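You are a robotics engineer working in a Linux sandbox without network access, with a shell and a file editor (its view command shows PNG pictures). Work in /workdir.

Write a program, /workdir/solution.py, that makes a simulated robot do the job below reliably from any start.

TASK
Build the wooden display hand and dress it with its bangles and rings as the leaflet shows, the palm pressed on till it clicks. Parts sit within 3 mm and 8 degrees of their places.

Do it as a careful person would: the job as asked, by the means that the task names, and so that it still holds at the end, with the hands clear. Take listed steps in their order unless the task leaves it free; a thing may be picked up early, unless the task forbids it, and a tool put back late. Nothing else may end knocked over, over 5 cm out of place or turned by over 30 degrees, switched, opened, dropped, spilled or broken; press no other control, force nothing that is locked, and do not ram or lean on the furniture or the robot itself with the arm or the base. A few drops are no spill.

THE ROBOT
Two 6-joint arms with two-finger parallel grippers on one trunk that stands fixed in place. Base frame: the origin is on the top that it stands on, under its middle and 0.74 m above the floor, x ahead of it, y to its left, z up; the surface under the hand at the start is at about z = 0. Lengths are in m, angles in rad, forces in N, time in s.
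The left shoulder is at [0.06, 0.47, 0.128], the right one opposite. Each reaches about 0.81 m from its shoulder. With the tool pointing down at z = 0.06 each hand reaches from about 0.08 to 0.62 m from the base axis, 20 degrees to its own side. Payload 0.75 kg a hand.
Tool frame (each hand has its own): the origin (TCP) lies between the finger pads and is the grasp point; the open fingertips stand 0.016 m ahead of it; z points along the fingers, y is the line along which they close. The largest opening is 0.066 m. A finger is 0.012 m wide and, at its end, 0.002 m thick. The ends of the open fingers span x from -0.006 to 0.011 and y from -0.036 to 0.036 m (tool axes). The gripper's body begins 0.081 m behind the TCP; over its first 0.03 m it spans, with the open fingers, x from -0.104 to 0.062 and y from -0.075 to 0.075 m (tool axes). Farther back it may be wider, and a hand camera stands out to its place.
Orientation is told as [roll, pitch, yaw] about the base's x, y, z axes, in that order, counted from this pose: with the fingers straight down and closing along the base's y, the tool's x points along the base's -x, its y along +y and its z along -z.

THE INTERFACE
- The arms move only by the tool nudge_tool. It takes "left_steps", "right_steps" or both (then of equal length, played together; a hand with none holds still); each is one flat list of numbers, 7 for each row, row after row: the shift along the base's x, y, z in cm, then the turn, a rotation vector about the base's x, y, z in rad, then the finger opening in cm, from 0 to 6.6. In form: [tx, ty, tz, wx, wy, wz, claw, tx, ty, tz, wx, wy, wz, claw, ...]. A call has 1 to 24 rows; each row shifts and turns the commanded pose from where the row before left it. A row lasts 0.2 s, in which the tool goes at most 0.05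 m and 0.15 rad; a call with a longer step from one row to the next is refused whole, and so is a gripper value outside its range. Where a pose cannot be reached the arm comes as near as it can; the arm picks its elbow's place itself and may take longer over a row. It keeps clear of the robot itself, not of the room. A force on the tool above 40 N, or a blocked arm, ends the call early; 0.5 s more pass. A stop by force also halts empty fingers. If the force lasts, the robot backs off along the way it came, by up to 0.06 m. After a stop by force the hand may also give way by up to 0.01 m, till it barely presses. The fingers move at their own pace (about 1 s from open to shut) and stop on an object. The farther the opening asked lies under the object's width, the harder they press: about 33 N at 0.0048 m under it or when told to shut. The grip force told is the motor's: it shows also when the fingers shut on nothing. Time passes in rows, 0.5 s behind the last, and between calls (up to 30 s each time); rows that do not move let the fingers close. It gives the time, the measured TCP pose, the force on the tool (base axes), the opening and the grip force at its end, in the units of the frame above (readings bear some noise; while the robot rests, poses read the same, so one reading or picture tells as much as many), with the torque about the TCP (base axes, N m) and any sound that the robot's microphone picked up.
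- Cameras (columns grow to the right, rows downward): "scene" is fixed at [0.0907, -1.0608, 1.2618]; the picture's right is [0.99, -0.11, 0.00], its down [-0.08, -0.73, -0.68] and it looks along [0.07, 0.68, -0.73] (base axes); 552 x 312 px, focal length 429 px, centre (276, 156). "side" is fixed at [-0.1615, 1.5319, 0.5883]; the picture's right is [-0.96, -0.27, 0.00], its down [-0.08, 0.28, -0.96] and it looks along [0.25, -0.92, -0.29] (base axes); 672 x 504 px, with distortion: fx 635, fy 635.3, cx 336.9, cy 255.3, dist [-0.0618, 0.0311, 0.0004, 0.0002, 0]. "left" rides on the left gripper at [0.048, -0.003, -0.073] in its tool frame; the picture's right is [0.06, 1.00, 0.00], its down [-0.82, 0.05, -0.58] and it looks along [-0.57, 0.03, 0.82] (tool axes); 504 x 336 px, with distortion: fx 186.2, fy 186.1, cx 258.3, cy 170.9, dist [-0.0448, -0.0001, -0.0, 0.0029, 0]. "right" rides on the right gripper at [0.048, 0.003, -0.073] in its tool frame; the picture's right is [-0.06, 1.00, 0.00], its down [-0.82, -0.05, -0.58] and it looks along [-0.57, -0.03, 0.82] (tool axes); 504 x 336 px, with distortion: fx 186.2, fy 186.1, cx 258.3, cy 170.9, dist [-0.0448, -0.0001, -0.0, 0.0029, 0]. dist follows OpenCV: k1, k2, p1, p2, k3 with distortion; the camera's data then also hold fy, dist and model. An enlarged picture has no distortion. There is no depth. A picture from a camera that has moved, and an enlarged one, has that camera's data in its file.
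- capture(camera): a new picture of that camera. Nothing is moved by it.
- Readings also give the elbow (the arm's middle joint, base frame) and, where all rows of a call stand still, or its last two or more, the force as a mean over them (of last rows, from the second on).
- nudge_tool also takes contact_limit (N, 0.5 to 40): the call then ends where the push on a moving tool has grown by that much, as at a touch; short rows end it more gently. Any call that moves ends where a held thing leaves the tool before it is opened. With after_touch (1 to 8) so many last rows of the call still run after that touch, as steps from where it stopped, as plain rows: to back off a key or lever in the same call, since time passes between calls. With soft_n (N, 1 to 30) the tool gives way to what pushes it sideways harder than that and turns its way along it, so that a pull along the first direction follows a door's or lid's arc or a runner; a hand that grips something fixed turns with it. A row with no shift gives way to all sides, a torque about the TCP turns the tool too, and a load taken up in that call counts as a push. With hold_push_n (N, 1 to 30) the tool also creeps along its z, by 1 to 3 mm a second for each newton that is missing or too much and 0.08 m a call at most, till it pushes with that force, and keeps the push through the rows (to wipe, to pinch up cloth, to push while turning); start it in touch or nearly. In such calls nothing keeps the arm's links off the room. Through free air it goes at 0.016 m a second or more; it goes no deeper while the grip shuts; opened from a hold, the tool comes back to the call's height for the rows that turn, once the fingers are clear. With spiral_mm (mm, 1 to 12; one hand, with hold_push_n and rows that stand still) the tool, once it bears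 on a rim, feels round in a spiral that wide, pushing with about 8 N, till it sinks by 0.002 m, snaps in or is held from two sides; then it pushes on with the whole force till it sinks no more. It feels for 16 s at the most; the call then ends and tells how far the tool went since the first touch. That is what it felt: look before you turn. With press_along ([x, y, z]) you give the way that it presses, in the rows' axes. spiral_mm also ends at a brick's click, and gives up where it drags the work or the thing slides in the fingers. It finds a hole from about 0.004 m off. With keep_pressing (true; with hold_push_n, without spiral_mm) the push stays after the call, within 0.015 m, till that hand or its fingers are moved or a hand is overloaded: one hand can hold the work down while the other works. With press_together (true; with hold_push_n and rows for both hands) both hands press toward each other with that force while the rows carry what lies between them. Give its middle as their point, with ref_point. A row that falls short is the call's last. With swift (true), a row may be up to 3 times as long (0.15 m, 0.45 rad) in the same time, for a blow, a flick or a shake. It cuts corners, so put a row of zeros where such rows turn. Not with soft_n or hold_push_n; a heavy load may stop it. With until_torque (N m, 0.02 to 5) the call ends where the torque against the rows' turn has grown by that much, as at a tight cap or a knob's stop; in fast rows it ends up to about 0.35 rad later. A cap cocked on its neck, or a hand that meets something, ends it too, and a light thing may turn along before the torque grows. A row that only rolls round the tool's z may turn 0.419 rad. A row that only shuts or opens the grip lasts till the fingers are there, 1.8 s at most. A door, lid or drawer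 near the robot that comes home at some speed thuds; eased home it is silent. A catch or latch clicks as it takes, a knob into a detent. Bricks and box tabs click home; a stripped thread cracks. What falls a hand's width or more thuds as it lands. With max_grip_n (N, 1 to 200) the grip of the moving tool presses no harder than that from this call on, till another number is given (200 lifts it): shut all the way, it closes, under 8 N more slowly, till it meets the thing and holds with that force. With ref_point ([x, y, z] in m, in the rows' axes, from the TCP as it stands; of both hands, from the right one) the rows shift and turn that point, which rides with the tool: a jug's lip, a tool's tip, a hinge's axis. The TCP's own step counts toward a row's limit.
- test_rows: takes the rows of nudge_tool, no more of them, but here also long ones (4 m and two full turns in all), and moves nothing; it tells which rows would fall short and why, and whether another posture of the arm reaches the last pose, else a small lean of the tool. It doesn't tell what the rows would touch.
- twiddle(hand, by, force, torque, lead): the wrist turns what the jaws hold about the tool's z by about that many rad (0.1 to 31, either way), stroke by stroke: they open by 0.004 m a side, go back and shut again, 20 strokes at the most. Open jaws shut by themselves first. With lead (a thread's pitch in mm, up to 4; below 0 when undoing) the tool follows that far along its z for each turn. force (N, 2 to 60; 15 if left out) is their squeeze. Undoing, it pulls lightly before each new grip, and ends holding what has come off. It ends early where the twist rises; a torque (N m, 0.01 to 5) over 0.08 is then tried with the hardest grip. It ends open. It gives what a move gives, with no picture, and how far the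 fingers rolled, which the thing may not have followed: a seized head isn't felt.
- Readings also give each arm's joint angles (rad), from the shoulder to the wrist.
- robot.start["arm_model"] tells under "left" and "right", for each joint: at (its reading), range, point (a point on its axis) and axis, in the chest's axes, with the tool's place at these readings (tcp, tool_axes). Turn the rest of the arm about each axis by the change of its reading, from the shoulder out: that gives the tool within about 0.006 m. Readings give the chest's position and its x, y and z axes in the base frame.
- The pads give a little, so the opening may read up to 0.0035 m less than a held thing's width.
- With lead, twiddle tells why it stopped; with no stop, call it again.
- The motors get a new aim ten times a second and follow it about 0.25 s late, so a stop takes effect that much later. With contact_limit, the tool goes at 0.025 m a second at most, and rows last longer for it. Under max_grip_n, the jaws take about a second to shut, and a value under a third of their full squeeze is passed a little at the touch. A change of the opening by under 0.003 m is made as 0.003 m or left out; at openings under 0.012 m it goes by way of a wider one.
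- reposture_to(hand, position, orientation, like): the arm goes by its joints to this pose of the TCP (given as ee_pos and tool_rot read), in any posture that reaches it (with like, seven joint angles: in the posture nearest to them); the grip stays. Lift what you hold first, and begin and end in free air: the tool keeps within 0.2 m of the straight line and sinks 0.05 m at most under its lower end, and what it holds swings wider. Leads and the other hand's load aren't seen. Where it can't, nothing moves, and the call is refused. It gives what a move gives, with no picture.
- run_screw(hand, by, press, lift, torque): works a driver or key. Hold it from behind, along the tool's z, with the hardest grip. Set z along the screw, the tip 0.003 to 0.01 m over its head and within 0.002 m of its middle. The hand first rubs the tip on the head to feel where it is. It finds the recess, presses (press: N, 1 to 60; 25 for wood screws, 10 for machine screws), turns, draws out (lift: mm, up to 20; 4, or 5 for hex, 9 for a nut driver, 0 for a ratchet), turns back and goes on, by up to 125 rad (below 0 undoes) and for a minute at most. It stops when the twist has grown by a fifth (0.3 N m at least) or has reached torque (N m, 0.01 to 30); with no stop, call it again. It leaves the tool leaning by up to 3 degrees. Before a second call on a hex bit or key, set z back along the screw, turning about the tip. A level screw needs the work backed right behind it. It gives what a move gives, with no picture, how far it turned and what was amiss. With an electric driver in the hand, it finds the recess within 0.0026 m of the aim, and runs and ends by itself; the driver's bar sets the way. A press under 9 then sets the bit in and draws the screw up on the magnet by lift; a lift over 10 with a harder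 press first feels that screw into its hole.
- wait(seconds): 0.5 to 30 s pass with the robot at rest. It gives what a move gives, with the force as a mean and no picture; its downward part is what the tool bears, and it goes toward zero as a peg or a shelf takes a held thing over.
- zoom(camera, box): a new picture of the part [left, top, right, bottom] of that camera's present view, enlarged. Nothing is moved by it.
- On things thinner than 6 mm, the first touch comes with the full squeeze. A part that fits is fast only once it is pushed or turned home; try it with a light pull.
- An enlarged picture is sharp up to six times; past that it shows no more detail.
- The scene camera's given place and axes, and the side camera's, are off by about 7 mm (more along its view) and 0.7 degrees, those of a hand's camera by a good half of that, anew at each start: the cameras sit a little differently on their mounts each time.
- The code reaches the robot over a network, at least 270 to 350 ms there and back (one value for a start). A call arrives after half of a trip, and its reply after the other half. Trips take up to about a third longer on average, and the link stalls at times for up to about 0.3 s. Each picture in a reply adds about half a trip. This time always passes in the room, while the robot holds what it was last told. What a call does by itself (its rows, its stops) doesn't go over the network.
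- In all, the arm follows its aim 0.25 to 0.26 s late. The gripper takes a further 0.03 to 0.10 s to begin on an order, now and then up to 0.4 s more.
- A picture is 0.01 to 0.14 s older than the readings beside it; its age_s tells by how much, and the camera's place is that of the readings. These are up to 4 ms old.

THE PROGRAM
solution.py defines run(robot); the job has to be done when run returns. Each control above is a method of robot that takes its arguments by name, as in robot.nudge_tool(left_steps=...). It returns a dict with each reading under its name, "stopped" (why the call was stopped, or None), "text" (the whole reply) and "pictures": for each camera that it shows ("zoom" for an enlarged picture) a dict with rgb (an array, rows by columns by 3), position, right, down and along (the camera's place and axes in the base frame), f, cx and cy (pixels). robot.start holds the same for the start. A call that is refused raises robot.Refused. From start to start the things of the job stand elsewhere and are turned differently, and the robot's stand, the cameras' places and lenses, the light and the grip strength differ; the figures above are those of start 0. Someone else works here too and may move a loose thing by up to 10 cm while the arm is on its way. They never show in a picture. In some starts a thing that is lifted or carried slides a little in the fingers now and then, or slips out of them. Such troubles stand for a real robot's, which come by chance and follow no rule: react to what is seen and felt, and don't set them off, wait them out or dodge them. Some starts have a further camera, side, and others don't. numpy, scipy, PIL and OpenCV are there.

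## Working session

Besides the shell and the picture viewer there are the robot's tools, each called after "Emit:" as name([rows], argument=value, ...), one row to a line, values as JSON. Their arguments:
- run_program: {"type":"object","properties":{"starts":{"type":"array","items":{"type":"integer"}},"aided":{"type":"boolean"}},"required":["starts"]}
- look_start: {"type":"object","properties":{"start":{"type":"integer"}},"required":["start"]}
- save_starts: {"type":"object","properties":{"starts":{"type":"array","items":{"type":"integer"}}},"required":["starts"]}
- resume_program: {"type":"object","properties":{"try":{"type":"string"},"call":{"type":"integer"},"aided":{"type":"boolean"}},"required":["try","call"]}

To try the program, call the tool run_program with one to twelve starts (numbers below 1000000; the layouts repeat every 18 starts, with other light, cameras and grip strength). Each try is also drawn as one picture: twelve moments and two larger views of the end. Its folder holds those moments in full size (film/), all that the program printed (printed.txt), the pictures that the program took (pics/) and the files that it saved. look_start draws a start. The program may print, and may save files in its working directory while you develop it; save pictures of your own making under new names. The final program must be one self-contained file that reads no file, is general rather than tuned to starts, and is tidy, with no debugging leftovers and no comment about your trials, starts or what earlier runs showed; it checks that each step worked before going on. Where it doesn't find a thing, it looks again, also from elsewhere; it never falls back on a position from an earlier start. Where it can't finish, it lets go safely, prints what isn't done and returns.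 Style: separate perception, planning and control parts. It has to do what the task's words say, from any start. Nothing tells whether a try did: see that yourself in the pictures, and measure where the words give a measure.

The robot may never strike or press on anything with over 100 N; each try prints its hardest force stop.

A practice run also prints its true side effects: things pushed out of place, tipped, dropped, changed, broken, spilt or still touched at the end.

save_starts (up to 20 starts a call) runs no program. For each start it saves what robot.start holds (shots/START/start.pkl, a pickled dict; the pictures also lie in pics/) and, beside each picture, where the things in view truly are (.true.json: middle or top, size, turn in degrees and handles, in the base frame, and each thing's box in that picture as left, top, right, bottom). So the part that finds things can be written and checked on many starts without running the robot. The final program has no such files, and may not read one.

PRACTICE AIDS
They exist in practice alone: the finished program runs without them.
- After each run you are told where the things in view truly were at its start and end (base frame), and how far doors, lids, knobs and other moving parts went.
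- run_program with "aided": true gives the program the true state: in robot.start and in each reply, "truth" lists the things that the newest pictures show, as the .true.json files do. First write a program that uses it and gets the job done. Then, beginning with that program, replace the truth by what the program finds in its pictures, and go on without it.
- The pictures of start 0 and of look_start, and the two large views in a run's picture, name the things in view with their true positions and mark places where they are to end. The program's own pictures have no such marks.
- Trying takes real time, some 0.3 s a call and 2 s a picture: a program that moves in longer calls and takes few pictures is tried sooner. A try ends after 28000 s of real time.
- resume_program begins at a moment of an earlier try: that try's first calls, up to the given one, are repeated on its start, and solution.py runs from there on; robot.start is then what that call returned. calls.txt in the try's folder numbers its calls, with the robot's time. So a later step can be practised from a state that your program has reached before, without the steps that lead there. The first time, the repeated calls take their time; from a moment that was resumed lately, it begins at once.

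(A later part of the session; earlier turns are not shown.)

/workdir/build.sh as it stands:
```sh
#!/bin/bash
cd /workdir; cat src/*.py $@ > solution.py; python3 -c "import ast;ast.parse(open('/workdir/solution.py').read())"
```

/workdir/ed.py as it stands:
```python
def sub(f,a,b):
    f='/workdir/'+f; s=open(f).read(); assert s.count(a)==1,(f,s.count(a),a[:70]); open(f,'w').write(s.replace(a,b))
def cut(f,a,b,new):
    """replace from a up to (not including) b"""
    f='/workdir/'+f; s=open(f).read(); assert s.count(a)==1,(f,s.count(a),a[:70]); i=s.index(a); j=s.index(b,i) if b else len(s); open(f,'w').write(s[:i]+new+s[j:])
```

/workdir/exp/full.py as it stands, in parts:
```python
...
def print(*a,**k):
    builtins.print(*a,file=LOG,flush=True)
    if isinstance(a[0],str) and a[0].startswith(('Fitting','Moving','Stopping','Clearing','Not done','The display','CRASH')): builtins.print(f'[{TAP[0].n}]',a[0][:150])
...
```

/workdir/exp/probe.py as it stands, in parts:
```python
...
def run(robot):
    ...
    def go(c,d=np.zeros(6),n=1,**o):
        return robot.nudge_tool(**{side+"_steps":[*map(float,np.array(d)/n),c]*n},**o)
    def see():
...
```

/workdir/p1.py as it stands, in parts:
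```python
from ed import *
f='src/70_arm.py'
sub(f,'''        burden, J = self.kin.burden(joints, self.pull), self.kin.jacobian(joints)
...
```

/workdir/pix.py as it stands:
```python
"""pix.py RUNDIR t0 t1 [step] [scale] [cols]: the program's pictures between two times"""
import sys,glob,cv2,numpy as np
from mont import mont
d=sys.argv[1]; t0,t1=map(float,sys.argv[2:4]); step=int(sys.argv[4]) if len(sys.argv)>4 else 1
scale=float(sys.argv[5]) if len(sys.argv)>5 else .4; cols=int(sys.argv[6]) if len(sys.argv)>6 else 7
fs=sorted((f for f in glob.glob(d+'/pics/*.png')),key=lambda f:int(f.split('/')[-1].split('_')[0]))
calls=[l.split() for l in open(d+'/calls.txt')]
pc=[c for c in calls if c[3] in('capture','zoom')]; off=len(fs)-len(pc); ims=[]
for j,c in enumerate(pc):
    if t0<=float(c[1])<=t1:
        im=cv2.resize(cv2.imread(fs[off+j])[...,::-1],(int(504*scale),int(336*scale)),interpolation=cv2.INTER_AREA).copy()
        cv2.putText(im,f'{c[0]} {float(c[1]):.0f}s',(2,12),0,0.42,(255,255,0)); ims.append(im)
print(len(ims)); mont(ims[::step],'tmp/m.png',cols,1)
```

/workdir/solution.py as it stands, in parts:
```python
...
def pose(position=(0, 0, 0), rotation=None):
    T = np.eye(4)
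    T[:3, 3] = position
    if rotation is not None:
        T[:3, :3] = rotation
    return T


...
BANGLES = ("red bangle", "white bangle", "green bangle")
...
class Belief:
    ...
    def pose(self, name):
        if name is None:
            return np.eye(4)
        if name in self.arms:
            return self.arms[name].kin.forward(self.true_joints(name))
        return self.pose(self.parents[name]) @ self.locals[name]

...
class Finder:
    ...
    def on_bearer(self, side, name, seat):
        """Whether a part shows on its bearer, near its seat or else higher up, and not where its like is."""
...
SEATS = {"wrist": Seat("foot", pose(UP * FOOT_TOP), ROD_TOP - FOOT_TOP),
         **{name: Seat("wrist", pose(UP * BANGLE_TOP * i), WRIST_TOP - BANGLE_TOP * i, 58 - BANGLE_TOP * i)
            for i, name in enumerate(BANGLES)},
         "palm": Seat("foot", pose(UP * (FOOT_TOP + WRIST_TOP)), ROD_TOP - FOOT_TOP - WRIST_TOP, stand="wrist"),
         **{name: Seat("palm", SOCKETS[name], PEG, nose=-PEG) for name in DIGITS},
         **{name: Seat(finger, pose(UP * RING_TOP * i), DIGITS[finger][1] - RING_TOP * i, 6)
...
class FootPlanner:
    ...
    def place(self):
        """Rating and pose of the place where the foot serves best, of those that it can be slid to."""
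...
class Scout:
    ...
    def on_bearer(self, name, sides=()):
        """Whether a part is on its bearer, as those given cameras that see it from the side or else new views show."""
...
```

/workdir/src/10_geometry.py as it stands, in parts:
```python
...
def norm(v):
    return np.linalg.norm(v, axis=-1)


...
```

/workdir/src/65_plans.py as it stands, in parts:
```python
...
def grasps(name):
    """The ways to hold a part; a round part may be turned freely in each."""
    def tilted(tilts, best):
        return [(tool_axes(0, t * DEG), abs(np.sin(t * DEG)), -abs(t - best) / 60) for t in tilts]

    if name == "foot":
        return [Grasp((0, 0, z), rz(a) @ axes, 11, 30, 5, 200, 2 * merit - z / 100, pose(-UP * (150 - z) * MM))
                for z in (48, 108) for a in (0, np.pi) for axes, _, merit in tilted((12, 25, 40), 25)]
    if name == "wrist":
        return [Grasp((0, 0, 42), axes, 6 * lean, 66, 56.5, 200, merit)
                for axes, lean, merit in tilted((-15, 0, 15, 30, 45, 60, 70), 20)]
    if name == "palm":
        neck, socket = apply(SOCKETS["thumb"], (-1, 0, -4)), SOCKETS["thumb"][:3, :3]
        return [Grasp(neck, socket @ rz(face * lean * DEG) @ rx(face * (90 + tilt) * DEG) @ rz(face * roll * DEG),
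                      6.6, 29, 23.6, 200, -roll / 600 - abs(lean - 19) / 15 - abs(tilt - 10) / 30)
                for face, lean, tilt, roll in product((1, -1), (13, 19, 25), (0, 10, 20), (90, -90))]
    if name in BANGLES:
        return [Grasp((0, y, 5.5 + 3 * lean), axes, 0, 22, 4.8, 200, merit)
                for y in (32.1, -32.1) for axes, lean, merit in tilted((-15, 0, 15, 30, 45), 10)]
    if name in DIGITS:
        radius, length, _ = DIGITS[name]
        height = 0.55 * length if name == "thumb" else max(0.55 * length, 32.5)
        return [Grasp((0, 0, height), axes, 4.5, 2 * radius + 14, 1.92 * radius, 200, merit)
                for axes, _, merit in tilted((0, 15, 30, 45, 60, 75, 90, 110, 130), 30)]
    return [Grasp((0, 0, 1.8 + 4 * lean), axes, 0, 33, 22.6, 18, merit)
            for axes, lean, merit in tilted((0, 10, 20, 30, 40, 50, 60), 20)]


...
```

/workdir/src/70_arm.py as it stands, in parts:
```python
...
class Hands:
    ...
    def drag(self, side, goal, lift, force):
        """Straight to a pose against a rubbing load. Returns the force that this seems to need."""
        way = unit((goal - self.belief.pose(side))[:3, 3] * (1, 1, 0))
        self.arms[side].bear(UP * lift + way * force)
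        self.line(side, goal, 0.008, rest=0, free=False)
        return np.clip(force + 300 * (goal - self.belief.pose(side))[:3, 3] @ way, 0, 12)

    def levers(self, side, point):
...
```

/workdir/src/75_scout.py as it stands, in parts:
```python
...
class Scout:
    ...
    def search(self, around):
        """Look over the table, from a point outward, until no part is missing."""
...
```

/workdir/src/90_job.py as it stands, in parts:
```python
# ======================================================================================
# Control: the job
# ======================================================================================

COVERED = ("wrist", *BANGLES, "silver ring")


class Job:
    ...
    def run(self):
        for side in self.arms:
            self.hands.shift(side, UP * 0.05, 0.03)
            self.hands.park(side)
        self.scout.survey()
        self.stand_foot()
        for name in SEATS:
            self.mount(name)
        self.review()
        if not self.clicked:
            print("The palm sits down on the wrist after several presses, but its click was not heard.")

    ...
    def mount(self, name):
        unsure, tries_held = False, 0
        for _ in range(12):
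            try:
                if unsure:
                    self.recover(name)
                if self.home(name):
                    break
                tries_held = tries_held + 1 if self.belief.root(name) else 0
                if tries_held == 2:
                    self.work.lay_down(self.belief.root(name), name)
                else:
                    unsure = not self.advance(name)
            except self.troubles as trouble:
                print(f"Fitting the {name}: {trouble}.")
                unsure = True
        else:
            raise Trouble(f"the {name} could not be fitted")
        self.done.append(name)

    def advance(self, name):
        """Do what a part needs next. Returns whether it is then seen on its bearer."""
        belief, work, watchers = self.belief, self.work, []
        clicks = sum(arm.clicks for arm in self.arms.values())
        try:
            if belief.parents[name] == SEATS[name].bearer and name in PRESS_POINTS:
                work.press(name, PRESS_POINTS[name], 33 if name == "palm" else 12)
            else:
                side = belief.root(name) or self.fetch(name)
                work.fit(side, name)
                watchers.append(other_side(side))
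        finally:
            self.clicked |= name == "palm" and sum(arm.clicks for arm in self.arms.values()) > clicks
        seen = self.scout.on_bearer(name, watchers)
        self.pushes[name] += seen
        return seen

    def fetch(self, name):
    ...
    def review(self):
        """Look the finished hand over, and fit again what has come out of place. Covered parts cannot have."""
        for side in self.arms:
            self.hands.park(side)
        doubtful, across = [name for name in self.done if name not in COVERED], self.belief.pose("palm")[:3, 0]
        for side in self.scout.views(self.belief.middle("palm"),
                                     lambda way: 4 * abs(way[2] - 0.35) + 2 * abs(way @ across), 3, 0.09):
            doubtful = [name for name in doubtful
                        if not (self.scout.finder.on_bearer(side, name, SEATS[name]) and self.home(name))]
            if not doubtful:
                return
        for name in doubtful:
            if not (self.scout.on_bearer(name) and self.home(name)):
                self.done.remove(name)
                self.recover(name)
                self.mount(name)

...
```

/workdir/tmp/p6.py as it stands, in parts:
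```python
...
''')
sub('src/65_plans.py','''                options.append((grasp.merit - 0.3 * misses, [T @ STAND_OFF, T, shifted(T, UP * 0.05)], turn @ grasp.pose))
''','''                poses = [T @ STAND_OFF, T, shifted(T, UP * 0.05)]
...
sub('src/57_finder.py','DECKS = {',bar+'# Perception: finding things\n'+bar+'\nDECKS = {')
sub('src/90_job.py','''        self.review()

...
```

```bash
cd /workdir; python3 - <<'E'
from ed import *
sub('src/65_plans.py','''        height = 0.55 * length if name == "thumb" else max(0.55 * length, 32.5)
''','''        height = length * (0.65 if name == "little" else 0.55)  # On a finger the tips close between two knuckles.
''')
E
grep -n "height = length" src/65_plans.py; sed -n 44,112p runs/033_start237/calls.txt | sed 's/nudge_tool/n/;s/ s / /' | paste - - - - - - - - - -; python3 pix.py runs/033_start237 80 190 1 0.5 5
```

```text
44:        height = length * (0.65 if name == "little" else 0.55)  # On a finger the tips close between two knuckles.
44 66.7 n	45 67.0 zoom	46 70.1 n	47 70.4 zoom	48 80.2 n	49 84.7 n	50 85.0 capture	51 85.6 zoom	52 87.4 n	53 87.7 zoom
54 89.1 n	55 90.4 n	56 94.6 n	57 95.8 n	58 97.0 n	59 98.3 n	60 99.5 n	61 100.9 n	62 102.2 n	63 104.0 n
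64 105.2 n	65 107.0 n	66 108.2 n	67 110.0 n	68 111.4 n	69 113.2 n	70 114.4 n	71 116.2 n	72 117.5 n	73 119.3 n
74 120.5 n	75 122.4 n	76 123.6 n	77 125.4 n	78 126.6 n	79 128.2 n	80 129.4 n	81 131.7 n	82 135.3 n	83 137.2 n
84 140.6 n	85 140.9 zoom	86 146.3 n	87 150.2 n	88 154.1 n	89 154.3 zoom	90 157.2 n	91 157.5 capture	92 158.2 zoom	93 168.6 n
94 168.9 capture	95 169.6 zoom	96 171.5 n	97 171.8 zoom	98 173.2 n	99 174.4 n	100 175.7 n	101 176.9 n	102 178.9 n	103 180.1 n
104 181.9 n	105 183.9 n	106 185.6 n	107 185.9 zoom	108 191.0 n	109 195.8 n	110 196.1 zoom	111 196.5 zoom	112 198.8 n	
11
```

View /workdir/tmp/m.png

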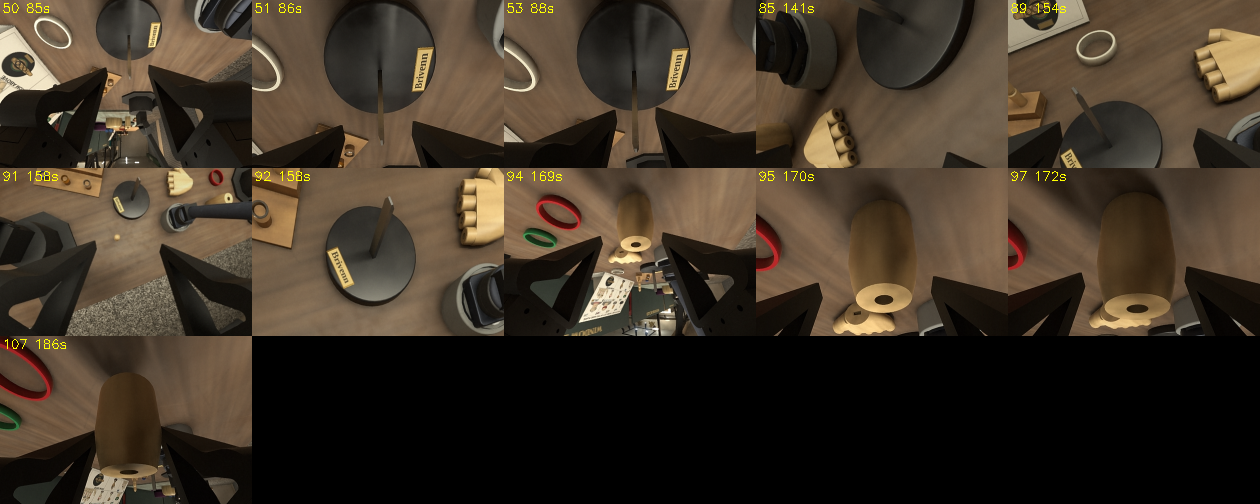

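```bash
cd /workdir && grep -E "SLID|slide" runs/032_start2001/log.txt | cut -c1-120 | tail -30; python3 - <<'E'
import glob,re,numpy as np
out=[]
for f in sorted(glob.glob('runs/0[23]*/log.txt')):
    if int(f[5:8])<25: continue
    F=[np.linalg.norm(np.array(re.search(r'F \[(.*?)\]',l)[1].split(),float)) for l in open(f) if 'slide' in l and ' F [' in l]
    if F: out.append((round(max(F)),f[5:-8]))
print(sorted(out)[::-1][:10],len(out))
E
grep -h REPLY runs/02[5-9]*/log.txt runs/032*/log.txt | cut -c1-110 | sed 's/\[[0-9]*\]//;s/[0-9.]\+//g' | sort | uniq -c | sort -rn | head
```

```text
SLIDE right [143.  83.] -84 -> [160.  80.] -174 tilt 25 z 54
  [49] 97s r slide.grasp.line rows 4 F [1.  1.9 4.2] lead [ 4 -8  2  0 -7  5] op 30.0
  [51] 99s r slide.grasp.settle rows 2 F [1.6 1.7 3.3] lead [  3 -11   3   1  -8   4] op 30.0
  [52] 100s r slide.grasp.settle rows 2 F [1.2 1.2 3.7] lead [ 3 -8  1  1 -8  5] op 30.0
  [53] 104s r slide.grasp.line rows 17 F [ -1.7 -12.2   0.5] lead [  3 -10 -10   6  -9  -3] op 30.0
  [54] 106s r slide.grasp.settle rows 2 F [ -2.3 -12.5  -0.9] lead [  3 -11  -6   4  -7  -2] op 30.0
  [55] 107s r slide.grasp.settle rows 2 F [1.2 2.6 4.6] lead [ 2 -9  2  2 -4 -3] op 30.0
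  [56] 108s r slide.grasp.grip rows 1 F [1.4 0.8 7.9] lead [  0 -10   2   9  -3  -8] op 4.8
  [57] 110s r slide.drag.bear rows 2 F [ -3.8   0.7 -15.1] lead [-12 -65 -15  -4 -15   5] op 4.8
  [58] 111s r slide.drag.line rows 4 F [ -1.7  10.5 -11.6] lead [-14 -78  -4  -7 -16  13] op 5.0
  [59] 113s r slide.drag.bear rows 2 F [ 6.2 -7.5 -4.8] lead [ 25 -33  -6  16 -12   2] op 4.8
  [60] 115s r slide.drag.line rows 5 F [  7.  -19.8  -3.7] lead [ 35 -20 -17   8 -12  20] op 5.0
  [61] 116s r slide.drag.bear rows 2 F [-7.7  7.9  0.9] lead [-30 -34  -2 -22  -7   7] op 4.8
  [62] 118s r slide.drag.line rows 5 F [ -3.3  16.1 -14.2] lead [-26 -77   0 -25  -6   4] op 5.0
  [63] 119s r slide.drag.bear rows 2 F [  1.1  -5.7 -16.8] lead [  4 -64 -19  -5 -13   9] op 4.8
  [64] 121s r slide.drag.line rows 5 F [  4.8 -22.8  -4.8] lead [ 24 -17 -26  -5  -7  23] op 5.3
  [65] 122s r slide.drag.bear rows 2 F [-5.8  6.4  1.1] lead [-19 -35  -2 -17  -4   7] op 5.0
  [66] 124s r slide.drag.line rows 5 F [ -5.1  20.1 -12.2] lead [-22 -77  -3 -28  11  18] op 5.0
  [67] 126s r slide.drag.bear rows 2 F [  4.4   0.5 -14.1] lead [ 18 -64 -20  -5 -15   4] op 4.8
  [68] 127s r slide.drag.line rows 5 F [  3.8 -26.5  -6. ] lead [ 21 -18 -28  -3  -5  15] op 5.5
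  [69] 129s r slide.drag.bear rows 2 F [-3.6 12.3 -1. ] lead [-15 -37   1 -15   0   5] op 5.3
  [70] 130s r slide.drag.line rows 5 F [ -3.6  24.  -12.2] lead [-15 -81   4 -28  13  10] op 5.5
  [71] 132s r slide.drag.bear rows 2 F [  2.4   2.1 -11.8] lead [ 16 -64 -24 -12  -5  10] op 5.3
  [72] 134s r slide.drag.line rows 5 F [  0.7 -29.1  -7.1] lead [ 14 -22 -24 -16  -6  20] op 5.0
  [73] 135s r slide.drag.bear rows 2 F [-2.5  9.1 -2.3] lead [-10 -37   0 -12   6   0] op 4.6
  [74] 136s r slide.drag.line rows 2 F [-1.6 31.1 -9. ] lead [ -8 -81  -2 -21  17   1] op 3.8
  [75] 137s r _sl.slide.bear rows 2 F [-0.8  3.9  6.5] lead [  5 -22  -4   1  -5   1] op 3.8
  [76] 139s r slide.let_go.grip rows 1 F [0.9 0.5 0.7] lead [  5 -21  -7  -1  -2   2] op 35.7
  [77] 143s r slide.let_go.line rows 14 F [ 1.3 -0.5 -5.8] lead [  5 -49 -22  -5   9  -9] op 35.7
SLID [161.  82.] -174
[(32, '032_start2001'), (31, '025_start110'), (30, '032_start6005'), (30, '032_start154'), (30, '026_start125'), (29, '025_start111'), (28, '032_start3002'), (28, '032_start158'), (28, '029_start125'), (28, '026_start127')] 26
     31    REPLY None ['heard: snap']
      4    REPLY stopped in row  (right hand): the held thing left the tool; the commanded pose is now the measu
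      1    REPLY None ['right hand out of reach, approached as far as the arm can: row  (row : the arm would mee
      1    REPLY None ["right hand out of reach, approached as far as the arm can: row  (row : the arm can't ta
```

```bash
cd /workdir && python3 - <<'E'
from ed import *
sub('src/70_arm.py','''        return np.clip(force + 300 * (goal - self.belief.pose(side))[:3, 3] @ way, 0, 12)
''','''        lag = (goal - self.belief.pose(side))[:3, 3] @ way
        return np.clip(force + min(300 * lag, MOST_DRAG - norm(self.arms[side].force)), 0, 12)
''')
sub('src/70_arm.py','''# ======================================================================================


class Trouble(Exception):''','''# ======================================================================================

MOST_DRAG = 28.0


class Trouble(Exception):''')
sub('src/90_job.py','''            self.mount(name)
        self.review()
        if not self.clicked:''','''            self.mount(name)
            if name in REVIEW_AFTER:
                self.review()
        if not self.clicked:''')
sub('src/90_job.py','''COVERED = ("wrist", *BANGLES, "silver ring")
''','''COVERED = ("wrist", *BANGLES, "silver ring")
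REVIEW_AFTER = ("little", "blue ring")
''')
sub('src/90_job.py','''                    unsure = not self.advance(name)
''','''                    self.advance(name)
                    unsure = False
''')
sub('src/90_job.py','''        """Do what a part needs next. Returns whether it is then seen on its bearer."""''','''        """Do what a part needs next, and see that it is then on its bearer."""''')
sub('src/90_job.py','''        seen = self.scout.on_bearer(name, watchers)
        self.pushes[name] += seen
        return seen
''','''        if not self.scout.on_bearer(name, watchers):
            raise Trouble(f"it does not show on the {SEATS[name].bearer}")
        self.pushes[name] += 1
''')
sub('src/90_job.py','''        """Look the finished hand over, and fit again what has come out of place. Covered parts cannot have."""''','''        """Look over what is built so far, and fit again what has come out of place. Covered parts cannot have."""''')
sub('src/90_job.py','''                self.done.remove(name)
''','''                print(f"The {name} is no longer in its place.")
                self.done.remove(name)
''')
E
./build.sh && awk 'length>120' solution.py | wc -l && python3 -m pyflakes solution.py 2>&1 | head -3; rm -rf bak/src045; cp -r src bak/src045; cp solution.py bak/solution045.py; python3 -c "print([s%18 for s in (399,407,408,409,410,411,412,413,417,418,432,451)])"
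```

```text
0
python3.13: No module named pyflakes
[3, 11, 12, 13, 14, 15, 16, 17, 3, 4, 0, 1]
```

Emit:
run_program(starts=[399,407,408,409,410,411,412,413,417,418,432,451])

```text
start 399: the program ran to its end; ended at 959 s after 622 calls; force stops 0; side effects: none; picture: runs/045_start399/film.png
truly, at the start (base frame, m): display foot middle [0.137, 0.081, 0.06], turned -85.0 degrees; wooden wrist middle [0.009, -0.197, 0.038], turned -32.0 degrees; resin bangle middle [0.122, -0.268, 0.008], turned 136.0 degrees; resin bangle middle [0.294, 0.079, 0.008], turned 52.0 degrees; resin bangle middle [0.248, -0.265, 0.008], turned -51.0 degrees; wooden thumb middle [0.0, 0.23, 0.032], turned 144.0 degrees; medium wooden finger middle [0.325, 0.372, 0.049], turned -119.0 degrees; long wooden finger middle [0.284, 0.297, 0.056], turned -119.0 degrees; medium wooden finger middle [0.243, 0.221, 0.049], turned -119.0 degrees; short wooden finger middle [0.305, 0.334, 0.041], turned -119.0 degrees; band ring middle [0.232, 0.325, 0.023], turned -119.0 degrees; band ring middle [0.199, 0.264, 0.023], turned -119.0 degrees; band ring middle [0.266, 0.386, 0.023], turned -119.0 degrees; wooden palm middle [0.14, -0.067, 0.015], turned 163.0 degrees; peg board middle [0.255, 0.313, 0.012], turned -119.0 degrees; leaflet middle [0.501, 0.254, 0.133], turned -99.0 degrees
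truly, at the end (base frame, m): display foot middle [0.149, 0.082, 0.06], turned -173.0 degrees; wooden wrist middle [0.149, 0.082, 0.058], turned -53.0 degrees; resin bangle middle [0.149, 0.083, 0.028], turned 41.0 degrees; resin bangle middle [0.15, 0.083, 0.043], turned 109.0 degrees; resin bangle middle [0.151, 0.081, 0.058], turned -113.0 degrees; wooden thumb middle [0.221, 0.088, 0.172], turned -91.0 degrees; medium wooden finger middle [0.183, 0.085, 0.211], turned -128.0 degrees; long wooden finger middle [0.16, 0.082, 0.221], turned -64.0 degrees; medium wooden finger middle [0.137, 0.081, 0.211], turned -32.0 degrees; short wooden finger middle [0.114, 0.078, 0.2], turned -136.0 degrees; band ring middle [0.183, 0.085, 0.19], turned -115.0 degrees; band ring middle [0.137, 0.081, 0.189], turned -102.0 degrees; band ring middle [0.136, 0.081, 0.198], turned -28.0 degrees; wooden palm middle [0.163, 0.083, 0.141], turned -175.0 degrees; peg board middle [0.256, 0.313, 0.012], turned -118.0 degrees; leaflet middle [0.501, 0.254, 0.133], turned -99.0 degrees
The display hand is built and dressed.

start 407: the program ran to its end; ended at 970 s after 616 calls; force stops 0; side effects: none; picture: runs/045_start407/film.png
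truly, at the start (base frame, m): display foot middle [0.404, -0.095, 0.06], turned -102.0 degrees; wooden wrist middle [0.136, -0.321, 0.038], turned -14.0 degrees; resin bangle middle [0.218, -0.495, 0.008], turned -50.0 degrees; resin bangle middle [0.377, -0.364, 0.008], turned 121.0 degrees; resin bangle middle [0.343, -0.506, 0.008], turned 85.0 degrees; wooden thumb middle [0.207, -0.041, 0.032], turned 72.0 degrees; medium wooden finger middle [0.213, 0.24, 0.049], turned -61.0 degrees; long wooden finger middle [0.255, 0.165, 0.056], turned -61.0 degrees; medium wooden finger middle [0.297, 0.09, 0.049], turned -61.0 degrees; short wooden finger middle [0.234, 0.202, 0.041], turned -61.0 degrees; band ring middle [0.204, 0.136, 0.023], turned -61.0 degrees; band ring middle [0.238, 0.075, 0.023], turned -61.0 degrees; wooden palm middle [0.211, -0.191, 0.015], turned 40.0 degrees; peg board middle [0.226, 0.149, 0.012], turned -61.0 degrees; leaflet middle [0.594, 0.243, 0.133], turned -107.0 degrees
truly, at the end (base frame, m): display foot middle [0.308, -0.023, 0.06], turned 162.0 degrees; wooden wrist middle [0.308, -0.022, 0.058], turned -116.0 degrees; resin bangle middle [0.309, -0.023, 0.028], turned -157.0 degrees; resin bangle middle [0.307, -0.023, 0.043], turned 55.0 degrees; resin bangle middle [0.309, -0.023, 0.058], turned 143.0 degrees; wooden thumb middle [0.377, -0.047, 0.172], turned 113.0 degrees; medium wooden finger middle [0.34, -0.034, 0.211], turned -35.0 degrees; long wooden finger middle [0.318, -0.027, 0.221], turned -67.0 degrees; medium wooden finger middle [0.296, -0.02, 0.211], turned -6.0 degrees; short wooden finger middle [0.275, -0.012, 0.2], turned -73.0 degrees; band ring middle [0.34, -0.035, 0.189], turned -15.0 degrees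; band ring middle [0.296, -0.019, 0.189], turned -107.0 degrees; band ring middle [0.296, -0.02, 0.198], turned 84.0 degrees; wooden palm middle [0.321, -0.028, 0.141], turned 161.0 degrees; peg board middle [0.225, 0.15, 0.012], turned -60.0 degrees; leaflet middle [0.594, 0.243, 0.133], turned -107.0 degrees
The display hand is built and dressed.

start 408: the program ran to its end; ended at 881 s after 580 calls; force stops 0; side effects: none; picture: runs/045_start408/film.png
truly, at the start (base frame, m): display foot middle [0.386, 0.025, 0.06], turned 146.0 degrees; wooden wrist middle [0.313, -0.143, 0.038], turned -3.0 degrees; resin bangle middle [0.279, -0.337, 0.008], turned -93.0 degrees; resin bangle middle [0.042, -0.278, 0.008], turned -100.0 degrees; resin bangle middle [0.463, -0.163, 0.008], turned -96.0 degrees; wooden thumb middle [0.205, 0.249, 0.032], turned 60.0 degrees; medium wooden finger middle [0.339, 0.372, 0.049], turned -73.0 degrees; long wooden finger middle [0.364, 0.29, 0.056], turned -73.0 degrees; medium wooden finger middle [0.388, 0.207, 0.049], turned -73.0 degrees; short wooden finger middle [0.351, 0.331, 0.041], turned -73.0 degrees; band ring middle [0.307, 0.273, 0.023], turned -73.0 degrees; band ring middle [0.327, 0.206, 0.023], turned -73.0 degrees; band ring middle [0.287, 0.34, 0.023], turned -73.0 degrees; wooden palm middle [0.14, -0.104, 0.015], turned -150.0 degrees; leaflet middle [0.564, 0.403, 0.133], turned -100.0 degrees; necklace case middle [0.66, -0.44, 0.053], turned -87.0 degrees
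truly, at the end (base frame, m): display foot middle [0.386, 0.026, 0.06], turned 146.0 degrees; wooden wrist middle [0.387, 0.027, 0.058], turned 37.0 degrees; resin bangle middle [0.388, 0.028, 0.028], turned 96.0 degrees; resin bangle middle [0.389, 0.027, 0.043], turned 32.0 degrees; resin bangle middle [0.389, 0.027, 0.058], turned 24.0 degrees; wooden thumb middle [0.446, -0.017, 0.172], turned -8.0 degrees; medium wooden finger middle [0.415, 0.006, 0.211], turned -142.0 degrees; long wooden finger middle [0.396, 0.019, 0.221], turned -53.0 degrees; medium wooden finger middle [0.377, 0.033, 0.211], turned -57.0 degrees; short wooden finger middle [0.358, 0.045, 0.2], turned -151.0 degrees; band ring middle [0.414, 0.005, 0.189], turned 39.0 degrees; band ring middle [0.377, 0.033, 0.189], turned -115.0 degrees; band ring middle [0.377, 0.033, 0.198], turned 177.0 degrees; wooden palm middle [0.398, 0.018, 0.141], turned 145.0 degrees; peg board middle [0.331, 0.282, 0.012], turned -73.0 degrees; leaflet middle [0.564, 0.403, 0.133], turned -100.0 degrees
The display hand is built and dressed.

start 409: the program ran to its end; ended at 1391 s after 920 calls; force stops 0; side effects: none; picture: runs/045_start409/film.png
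truly, at the start (base frame, m): display foot middle [0.219, -0.151, 0.06], turned 1.0 degrees; wooden wrist middle [0.404, -0.333, 0.038], turned 21.0 degrees; resin bangle middle [0.286, -0.348, 0.008], turned 167.0 degrees; resin bangle middle [0.426, -0.04, 0.008], turned 63.0 degrees; resin bangle middle [0.413, -0.438, 0.008], turned 59.0 degrees; wooden thumb middle [0.256, 0.3, 0.009], turned 168.0 degrees; medium wooden finger middle [0.24, 0.243, 0.049], turned -102.0 degrees; long wooden finger middle [0.222, 0.159, 0.056], turned -102.0 degrees; medium wooden finger middle [0.205, 0.074, 0.049], turned -102.0 degrees; short wooden finger middle [0.231, 0.201, 0.041], turned -102.0 degrees; band ring middle [0.165, 0.17, 0.023], turned -102.0 degrees; band ring middle [0.151, 0.102, 0.023], turned -102.0 degrees; band ring middle [0.179, 0.239, 0.023], turned -102.0 degrees; wooden palm middle [0.437, -0.21, 0.015], turned -169.0 degrees; leaflet middle [0.566, 0.247, 0.133], turned -80.0 degrees; peg board middle [0.19, 0.165, 0.012], turned -102.0 degrees
truly, at the end (base frame, m): display foot middle [0.256, -0.086, 0.06], turned 167.0 degrees; wooden wrist middle [0.257, -0.086, 0.058], turned 74.0 degrees; resin bangle middle [0.256, -0.085, 0.028], turned 107.0 degrees; resin bangle middle [0.256, -0.086, 0.043], turned 8.0 degrees; resin bangle middle [0.255, -0.086, 0.058], turned 26.0 degrees; wooden thumb middle [0.327, -0.107, 0.172], turned 45.0 degrees; medium wooden finger middle [0.289, -0.096, 0.211], turned 1.0 degrees; long wooden finger middle [0.267, -0.089, 0.221], turned -172.0 degrees; medium wooden finger middle [0.245, -0.083, 0.211], turned -165.0 degrees; short wooden finger middle [0.223, -0.076, 0.2], turned 23.0 degrees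; band ring middle [0.289, -0.096, 0.189], turned -43.0 degrees; band ring middle [0.244, -0.082, 0.189], turned 160.0 degrees; band ring middle [0.244, -0.083, 0.198], turned 5.0 degrees; wooden palm middle [0.27, -0.09, 0.141], turned 164.0 degrees; peg board middle [0.189, 0.166, 0.012], turned -102.0 degrees; leaflet middle [0.566, 0.247, 0.133], turned -80.0 degrees
Fitting the palm: the palm did not go on.
Fitting the palm: the palm did not go on.
Fitting the palm: there is no room to lay the palm down.
Fitting the palm: the palm did not go on.
The display hand is built and dressed.

start 410: the program ran to its end; ended at 972 s after 621 calls; force stops 0; side effects: none; picture: runs/045_start410/film.png
truly, at the start (base frame, m): display foot middle [0.222, -0.059, 0.06], turned -165.0 degrees; wooden wrist middle [0.416, -0.147, 0.038], turned 5.0 degrees; resin bangle middle [0.453, -0.452, 0.008], turned -178.0 degrees; resin bangle middle [0.166, -0.224, 0.008], turned 146.0 degrees; resin bangle middle [0.527, -0.21, 0.008], turned 30.0 degrees; wooden thumb middle [0.283, -0.171, 0.032], turned -50.0 degrees; medium wooden finger middle [0.376, 0.252, 0.049], turned -85.0 degrees; long wooden finger middle [0.383, 0.166, 0.056], turned -85.0 degrees; medium wooden finger middle [0.39, 0.08, 0.049], turned -85.0 degrees; short wooden finger middle [0.379, 0.209, 0.041], turned -85.0 degrees; band ring middle [0.324, 0.161, 0.023], turned -85.0 degrees; band ring middle [0.33, 0.091, 0.023], turned -85.0 degrees; band ring middle [0.318, 0.231, 0.023], turned -85.0 degrees; wooden palm middle [0.312, -0.347, 0.015], turned 101.0 degrees; peg board middle [0.349, 0.163, 0.012], turned -85.0 degrees; leaflet middle [0.635, 0.129, 0.133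], turned -94.0 degrees
truly, at the end (base frame, m): display foot middle [0.195, 0.076, 0.06], turned 180.0 degrees; wooden wrist middle [0.195, 0.077, 0.058], turned 41.0 degrees; resin bangle middle [0.193, 0.077, 0.028], turned -60.0 degrees; resin bangle middle [0.194, 0.079, 0.043], turned 145.0 degrees; resin bangle middle [0.194, 0.077, 0.058], turned 18.0 degrees; wooden thumb middle [0.268, 0.074, 0.172], turned 64.0 degrees; medium wooden finger middle [0.229, 0.075, 0.211], turned -151.0 degrees; long wooden finger middle [0.207, 0.076, 0.221], turned -22.0 degrees; medium wooden finger middle [0.184, 0.076, 0.211], turned -15.0 degrees; short wooden finger middle [0.161, 0.077, 0.2], turned -108.0 degrees; band ring middle [0.229, 0.076, 0.189], turned -125.0 degrees; band ring middle [0.183, 0.075, 0.189], turned 72.0 degrees; band ring middle [0.184, 0.077, 0.198], turned -5.0 degrees; wooden palm middle [0.209, 0.076, 0.141], turned 178.0 degrees; peg board middle [0.35, 0.164, 0.012], turned -85.0 degrees
Fitting the red bangle: the red bangle is not where it was.
The display hand is built and dressed.

start 411: the program ran to its end; ended at 1015 s after 640 calls; force stops 0; side effects: none; picture: runs/045_start411/film.png
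truly, at the start (base frame, m): display foot middle [0.156, 0.036, 0.06], turned 7.0 degrees; wooden wrist middle [0.285, 0.17, 0.038], turned -175.0 degrees; resin bangle middle [0.174, -0.244, 0.008], turned 64.0 degrees; resin bangle middle [0.359, 0.009, 0.008], turned -169.0 degrees; resin bangle middle [0.433, -0.194, 0.008], turned -103.0 degrees; wooden thumb middle [0.311, 0.406, 0.032], turned 49.0 degrees; medium wooden finger middle [0.198, 0.351, 0.049], turned -87.0 degrees; long wooden finger middle [0.203, 0.265, 0.056], turned -87.0 degrees; medium wooden finger middle [0.207, 0.18, 0.049], turned -87.0 degrees; short wooden finger middle [0.2, 0.308, 0.041], turned -87.0 degrees; band ring middle [0.144, 0.262, 0.023], turned -87.0 degrees; band ring middle [0.147, 0.192, 0.023], turned -87.0 degrees; band ring middle [0.14, 0.332, 0.023], turned -87.0 degrees; wooden palm middle [0.298, -0.152, 0.015], turned 92.0 degrees; necklace case middle [0.56, -0.44, 0.053], turned -87.0 degrees; necklace case middle [0.56, -0.44, 0.018], turned -94.0 degrees
truly, at the end (base frame, m): display foot middle [0.193, 0.042, 0.06], turned 146.0 degrees; wooden wrist middle [0.194, 0.044, 0.058], turned 144.0 degrees; resin bangle middle [0.192, 0.044, 0.028], turned 65.0 degrees; resin bangle middle [0.193, 0.044, 0.043], turned -104.0 degrees; resin bangle middle [0.193, 0.042, 0.058], turned -15.0 degrees; wooden thumb middle [0.251, -0.002, 0.172], turned -94.0 degrees; medium wooden finger middle [0.22, 0.021, 0.211], turned 0.0 degrees; long wooden finger middle [0.202, 0.035, 0.221], turned -66.0 degrees; medium wooden finger middle [0.184, 0.049, 0.211], turned -50.0 degrees; short wooden finger middle [0.166, 0.063, 0.2], turned -59.0 degrees; band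 ring middle [0.22, 0.02, 0.189], turned -113.0 degrees; band ring middle [0.184, 0.05, 0.189], turned -113.0 degrees; band ring middle [0.185, 0.049, 0.198], turned -174.0 degrees; wooden palm middle [0.204, 0.034, 0.141], turned 142.0 degrees; leaflet middle [0.508, 0.328, 0.133], turned -97.0 degrees; peg board middle [0.17, 0.263, 0.012], turned -86.0 degrees
The display hand is built and dressed.

start 412: the program ran to its end; ended at 1008 s after 653 calls; force stops 0; side effects: none; picture: runs/045_start412/film.png
truly, at the start (base frame, m): display foot middle [0.396, -0.05, 0.06], turned 14.0 degrees; wooden wrist middle [0.229, -0.391, 0.038], turned 34.0 degrees; resin bangle middle [0.26, -0.282, 0.008], turned -103.0 degrees; resin bangle middle [0.373, -0.362, 0.008], turned -13.0 degrees; wooden thumb middle [0.254, 0.032, 0.032], turned -155.0 degrees; medium wooden finger middle [0.196, 0.315, 0.049], turned -65.0 degrees; long wooden finger middle [0.233, 0.237, 0.056], turned -65.0 degrees; medium wooden finger middle [0.27, 0.16, 0.049], turned -65.0 degrees; short wooden finger middle [0.215, 0.276, 0.041], turned -65.0 degrees; band ring middle [0.18, 0.212, 0.023], turned -65.0 degrees; band ring middle [0.21, 0.149, 0.023], turned -65.0 degrees; band ring middle [0.15, 0.276, 0.023], turned -65.0 degrees; wooden palm middle [0.42, -0.205, 0.015], turned 170.0 degrees; peg board middle [0.203, 0.223, 0.012], turned -65.0 degrees; leaflet middle [0.602, 0.322, 0.133], turned -95.0 degrees
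truly, at the end (base frame, m): display foot middle [0.282, -0.086, 0.06], turned 148.0 degrees; wooden wrist middle [0.283, -0.085, 0.058], turned -15.0 degrees; resin bangle middle [0.283, -0.086, 0.028], turned 56.0 degrees; resin bangle middle [0.283, -0.083, 0.043], turned 30.0 degrees; resin bangle middle [0.282, -0.086, 0.058], turned -46.0 degrees; wooden thumb middle [0.343, -0.127, 0.172], turned -152.0 degrees; medium wooden finger middle [0.311, -0.105, 0.211], turned -176.0 degrees; long wooden finger middle [0.292, -0.092, 0.221], turned 179.0 degrees; medium wooden finger middle [0.273, -0.08, 0.211], turned -43.0 degrees; short wooden finger middle [0.254, -0.066, 0.2], turned -140.0 degrees; band ring middle [0.31, -0.106, 0.189], turned -26.0 degrees; band ring middle [0.273, -0.081, 0.189], turned 75.0 degrees; band ring middle [0.273, -0.08, 0.198], turned -129.0 degrees; wooden palm middle [0.294, -0.094, 0.141], turned 146.0 degrees; peg board middle [0.205, 0.22, 0.012], turned -65.0 degrees; leaflet middle [0.602, 0.322, 0.133], turned -95.0 degrees
The display hand is built and dressed.

start 413: the program ran to its end; ended at 997 s after 638 calls; force stops 0; side effects: none; picture: runs/045_start413/film.png
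truly, at the start (base frame, m): display foot middle [0.354, 0.035, 0.06], turned -96.0 degrees; wooden wrist middle [0.185, -0.027, 0.038], turned 49.0 degrees; resin bangle middle [0.214, -0.242, 0.008], turned -141.0 degrees; resin bangle middle [0.108, -0.124, 0.008], turned -1.0 degrees; resin bangle middle [0.396, -0.322, 0.008], turned 65.0 degrees; wooden thumb middle [0.173, 0.047, 0.032], turned 53.0 degrees; medium wooden finger middle [0.285, 0.327, 0.049], turned -105.0 degrees; long wooden finger middle [0.262, 0.244, 0.056], turned -105.0 degrees; medium wooden finger middle [0.239, 0.161, 0.049], turned -105.0 degrees; short wooden finger middle [0.274, 0.285, 0.041], turned -105.0 degrees; band ring middle [0.205, 0.259, 0.023], turned -105.0 degrees; band ring middle [0.187, 0.192, 0.023], turned -105.0 degrees; band ring middle [0.224, 0.327, 0.023], turned -105.0 degrees; wooden palm middle [0.373, -0.163, 0.015], turned 21.0 degrees; leaflet middle [0.528, 0.393, 0.133], turned -96.0 degrees; peg board middle [0.23, 0.253, 0.012], turned -105.0 degrees
truly, at the end (base frame, m): display foot middle [0.281, 0.035, 0.06], turned -170.0 degrees; wooden wrist middle [0.281, 0.035, 0.058], turned 62.0 degrees; resin bangle middle [0.282, 0.035, 0.028], turned 145.0 degrees; resin bangle middle [0.282, 0.034, 0.043], turned -12.0 degrees; resin bangle middle [0.28, 0.035, 0.058], turned 43.0 degrees; wooden thumb middle [0.353, 0.048, 0.172], turned 4.0 degrees; medium wooden finger middle [0.315, 0.042, 0.211], turned -169.0 degrees; long wooden finger middle [0.292, 0.037, 0.221], turned -95.0 degrees; medium wooden finger middle [0.269, 0.033, 0.211], turned -11.0 degrees; short wooden finger middle [0.247, 0.029, 0.2], turned -30.0 degrees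; band ring middle [0.314, 0.042, 0.189], turned 129.0 degrees; band ring middle [0.269, 0.033, 0.189], turned -74.0 degrees; band ring middle [0.268, 0.033, 0.198], turned 47.0 degrees; wooden palm middle [0.295, 0.038, 0.141], turned -170.0 degrees; leaflet middle [0.528, 0.393, 0.133], turned -96.0 degrees; peg board middle [0.23, 0.252, 0.012], turned -105.0 degrees
The display hand is built and dressed.

start 417: the program ran to its end; ended at 998 s after 617 calls; force stops 0; side effects: none; picture: runs/045_start417/film.png
truly, at the start (base frame, m): display foot middle [0.137, 0.081, 0.06], turned -85.0 degrees; wooden wrist middle [0.009, -0.197, 0.038], turned -32.0 degrees; resin bangle middle [0.122, -0.268, 0.008], turned 136.0 degrees; resin bangle middle [0.294, 0.079, 0.008], turned 52.0 degrees; resin bangle middle [0.248, -0.265, 0.008], turned -51.0 degrees; wooden thumb middle [0.0, 0.23, 0.032], turned 144.0 degrees; medium wooden finger middle [0.325, 0.372, 0.049], turned -119.0 degrees; long wooden finger middle [0.284, 0.297, 0.056], turned -119.0 degrees; medium wooden finger middle [0.243, 0.221, 0.049], turned -119.0 degrees; short wooden finger middle [0.305, 0.334, 0.041], turned -119.0 degrees; band ring middle [0.232, 0.325, 0.023], turned -119.0 degrees; band ring middle [0.199, 0.264, 0.023], turned -119.0 degrees; band ring middle [0.266, 0.386, 0.023], turned -119.0 degrees; wooden palm middle [0.14, -0.067, 0.015], turned 163.0 degrees; leaflet middle [0.501, 0.254, 0.133], turned -99.0 degrees; peg board middle [0.255, 0.313, 0.012], turned -119.0 degrees
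truly, at the end (base frame, m): display foot middle [0.147, 0.085, 0.06], turned -174.0 degrees; wooden wrist middle [0.147, 0.086, 0.058], turned -53.0 degrees; resin bangle middle [0.147, 0.087, 0.028], turned 37.0 degrees; resin bangle middle [0.147, 0.086, 0.043], turned 90.0 degrees; resin bangle middle [0.146, 0.087, 0.058], turned -122.0 degrees; wooden thumb middle [0.22, 0.092, 0.172], turned -79.0 degrees; medium wooden finger middle [0.181, 0.089, 0.211], turned -125.0 degrees; long wooden finger middle [0.159, 0.086, 0.221], turned -55.0 degrees; medium wooden finger middle [0.136, 0.083, 0.211], turned -37.0 degrees; short wooden finger middle [0.113, 0.081, 0.2], turned -119.0 degrees; band ring middle [0.181, 0.088, 0.189], turned -106.0 degrees; band ring middle [0.135, 0.083, 0.189], turned -105.0 degrees; band ring middle [0.136, 0.082, 0.198], turned -33.0 degrees; wooden palm middle [0.161, 0.086, 0.141], turned -174.0 degrees; peg board middle [0.254, 0.313, 0.012], turned -119.0 degrees; leaflet middle [0.501, 0.254, 0.133], turned -99.0 degrees
The display hand is built and dressed.

start 418: the program ran to its end; ended at 968 s after 615 calls; force stops 0; side effects: none; picture: runs/045_start418/film.png
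truly, at the start (base frame, m): display foot middle [0.284, 0.135, 0.06], turned 26.0 degrees; wooden wrist middle [0.054, -0.096, 0.038], turned -174.0 degrees; resin bangle middle [0.239, -0.295, 0.008], turned 58.0 degrees; resin bangle middle [0.375, -0.046, 0.008], turned 154.0 degrees; resin bangle middle [0.5, -0.198, 0.008], turned 145.0 degrees; wooden thumb middle [0.345, 0.472, 0.032], turned 150.0 degrees; medium wooden finger middle [0.278, 0.473, 0.049], turned -87.0 degrees; long wooden finger middle [0.283, 0.387, 0.056], turned -87.0 degrees; medium wooden finger middle [0.288, 0.301, 0.049], turned -87.0 degrees; short wooden finger middle [0.281, 0.43, 0.041], turned -87.0 degrees; band ring middle [0.224, 0.384, 0.023], turned -87.0 degrees; band ring middle [0.228, 0.314, 0.023], turned -87.0 degrees; band ring middle [0.22, 0.454, 0.023], turned -87.0 degrees; wooden palm middle [0.076, -0.208, 0.015], turned -11.0 degrees; peg board middle [0.249, 0.385, 0.012], turned -87.0 degrees; necklace case middle [0.66, -0.34, 0.053], turned -87.0 degrees
truly, at the end (base frame, m): display foot middle [0.246, 0.099, 0.06], turned 92.0 degrees; wooden wrist middle [0.245, 0.098, 0.058], turned -156.0 degrees; resin bangle middle [0.247, 0.098, 0.028], turned 38.0 degrees; resin bangle middle [0.244, 0.098, 0.043], turned 160.0 degrees; resin bangle middle [0.244, 0.098, 0.058], turned -163.0 degrees; wooden thumb middle [0.245, 0.025, 0.172], turned -169.0 degrees; medium wooden finger middle [0.246, 0.064, 0.211], turned -71.0 degrees; long wooden finger middle [0.246, 0.087, 0.221], turned -86.0 degrees; medium wooden finger middle [0.246, 0.11, 0.211], turned -85.0 degrees; short wooden finger middle [0.247, 0.133, 0.2], turned -86.0 degrees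; band ring middle [0.247, 0.064, 0.189], turned -47.0 degrees; band ring middle [0.246, 0.11, 0.189], turned -67.0 degrees; band ring middle [0.246, 0.11, 0.198], turned 76.0 degrees; wooden palm middle [0.246, 0.084, 0.141], turned 89.0 degrees; peg board middle [0.248, 0.386, 0.012], turned -86.0 degrees; leaflet middle [0.632, 0.41, 0.133], turned -91.0 degrees
Fitting the green bangle: the green bangle is not where it was.
The display hand is built and dressed.

start 432: the program ran to its end; ended at 969 s after 657 calls; force stops 0; side effects: none; picture: runs/045_start432/film.png
truly, at the start (base frame, m): display foot middle [0.314, 0.021, 0.06], turned 60.0 degrees; wooden wrist middle [0.111, 0.251, 0.038], turned -161.0 degrees; resin bangle middle [0.403, -0.148, 0.008], turned -28.0 degrees; resin bangle middle [0.165, -0.046, 0.008], turned 79.0 degrees; resin bangle middle [0.2, -0.257, 0.008], turned -170.0 degrees; wooden thumb middle [0.072, 0.034, 0.032], turned 154.0 degrees; medium wooden finger middle [0.255, 0.349, 0.049], turned -62.0 degrees; long wooden finger middle [0.295, 0.273, 0.056], turned -62.0 degrees; medium wooden finger middle [0.335, 0.197, 0.049], turned -62.0 degrees; short wooden finger middle [0.275, 0.311, 0.041], turned -62.0 degrees; band ring middle [0.243, 0.245, 0.023], turned -62.0 degrees; band ring middle [0.276, 0.184, 0.023], turned -62.0 degrees; band ring middle [0.21, 0.307, 0.023], turned -62.0 degrees; wooden palm middle [0.36, -0.349, 0.015], turned 178.0 degrees; necklace case middle [0.56, -0.44, 0.053], turned -87.0 degrees; necklace case middle [0.56, -0.44, 0.018], turned -94.0 degrees
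truly, at the end (base frame, m): display foot middle [0.318, 0.027, 0.06], turned 151.0 degrees; wooden wrist middle [0.318, 0.028, 0.058], turned -145.0 degrees; resin bangle middle [0.319, 0.028, 0.028], turned 63.0 degrees; resin bangle middle [0.319, 0.027, 0.043], turned 104.0 degrees; resin bangle middle [0.319, 0.027, 0.058], turned -49.0 degrees; wooden thumb middle [0.38, -0.013, 0.172], turned 0.0 degrees; medium wooden finger middle [0.348, 0.008, 0.211], turned -162.0 degrees; long wooden finger middle [0.328, 0.021, 0.221], turned -110.0 degrees; medium wooden finger middle [0.308, 0.033, 0.211], turned -147.0 degrees; short wooden finger middle [0.289, 0.045, 0.2], turned -110.0 degrees; band ring middle [0.348, 0.008, 0.189], turned -96.0 degrees; band ring middle [0.308, 0.032, 0.189], turned -1.0 degrees; band ring middle [0.308, 0.033, 0.198], turned -131.0 degrees; wooden palm middle [0.33, 0.019, 0.141], turned 147.0 degrees; leaflet middle [0.505, 0.338, 0.133], turned -90.0 degrees; peg board middle [0.265, 0.259, 0.012], turned -62.0 degrees
The display hand is built and dressed.

start 451: the program ran to its end; ended at 917 s after 612 calls; force stops 0; side effects: none; picture: runs/045_start451/film.png
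truly, at the start (base frame, m): display foot middle [0.351, 0.036, 0.06], turned 15.0 degrees; wooden wrist middle [0.184, -0.035, 0.038], turned -27.0 degrees; resin bangle middle [0.181, -0.344, 0.008], turned 95.0 degrees; resin bangle middle [0.182, -0.195, 0.008], turned -2.0 degrees; resin bangle middle [0.566, -0.181, 0.008], turned -139.0 degrees; wooden thumb middle [0.396, 0.196, 0.032], turned 31.0 degrees; medium wooden finger middle [0.275, 0.348, 0.049], turned -73.0 degrees; long wooden finger middle [0.3, 0.266, 0.056], turned -73.0 degrees; medium wooden finger middle [0.325, 0.183, 0.049], turned -73.0 degrees; short wooden finger middle [0.288, 0.307, 0.041], turned -73.0 degrees; band ring middle [0.244, 0.249, 0.023], turned -73.0 degrees; band ring middle [0.264, 0.182, 0.023], turned -73.0 degrees; band ring middle [0.223, 0.316, 0.023], turned -73.0 degrees; wooden palm middle [0.381, -0.104, 0.015], turned -14.0 degrees; necklace case middle [0.66, -0.44, 0.053], turned -87.0 degrees; peg board middle [0.268, 0.256, 0.012], turned -73.0 degrees
truly, at the end (base frame, m): display foot middle [0.286, 0.036, 0.06], turned 106.0 degrees; wooden wrist middle [0.286, 0.035, 0.058], turned -8.0 degrees; resin bangle middle [0.284, 0.036, 0.028], turned -129.0 degrees; resin bangle middle [0.287, 0.035, 0.043], turned 72.0 degrees; resin bangle middle [0.286, 0.037, 0.058], turned -97.0 degrees; wooden thumb middle [0.301, -0.036, 0.172], turned 68.0 degrees; medium wooden finger middle [0.293, 0.002, 0.211], turned -65.0 degrees; long wooden finger middle [0.288, 0.025, 0.221], turned -62.0 degrees; medium wooden finger middle [0.283, 0.047, 0.211], turned -48.0 degrees; short wooden finger middle [0.279, 0.069, 0.2], turned -148.0 degrees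; band ring middle [0.293, 0.001, 0.189], turned -152.0 degrees; band ring middle [0.282, 0.046, 0.189], turned -132.0 degrees; band ring middle [0.283, 0.046, 0.198], turned -162.0 degrees; wooden palm middle [0.289, 0.022, 0.141], turned 102.0 degrees; peg board middle [0.268, 0.257, 0.012], turned -73.0 degrees; leaflet middle [0.584, 0.372, 0.133], turned -97.0 degrees
The display hand is built and dressed.
```

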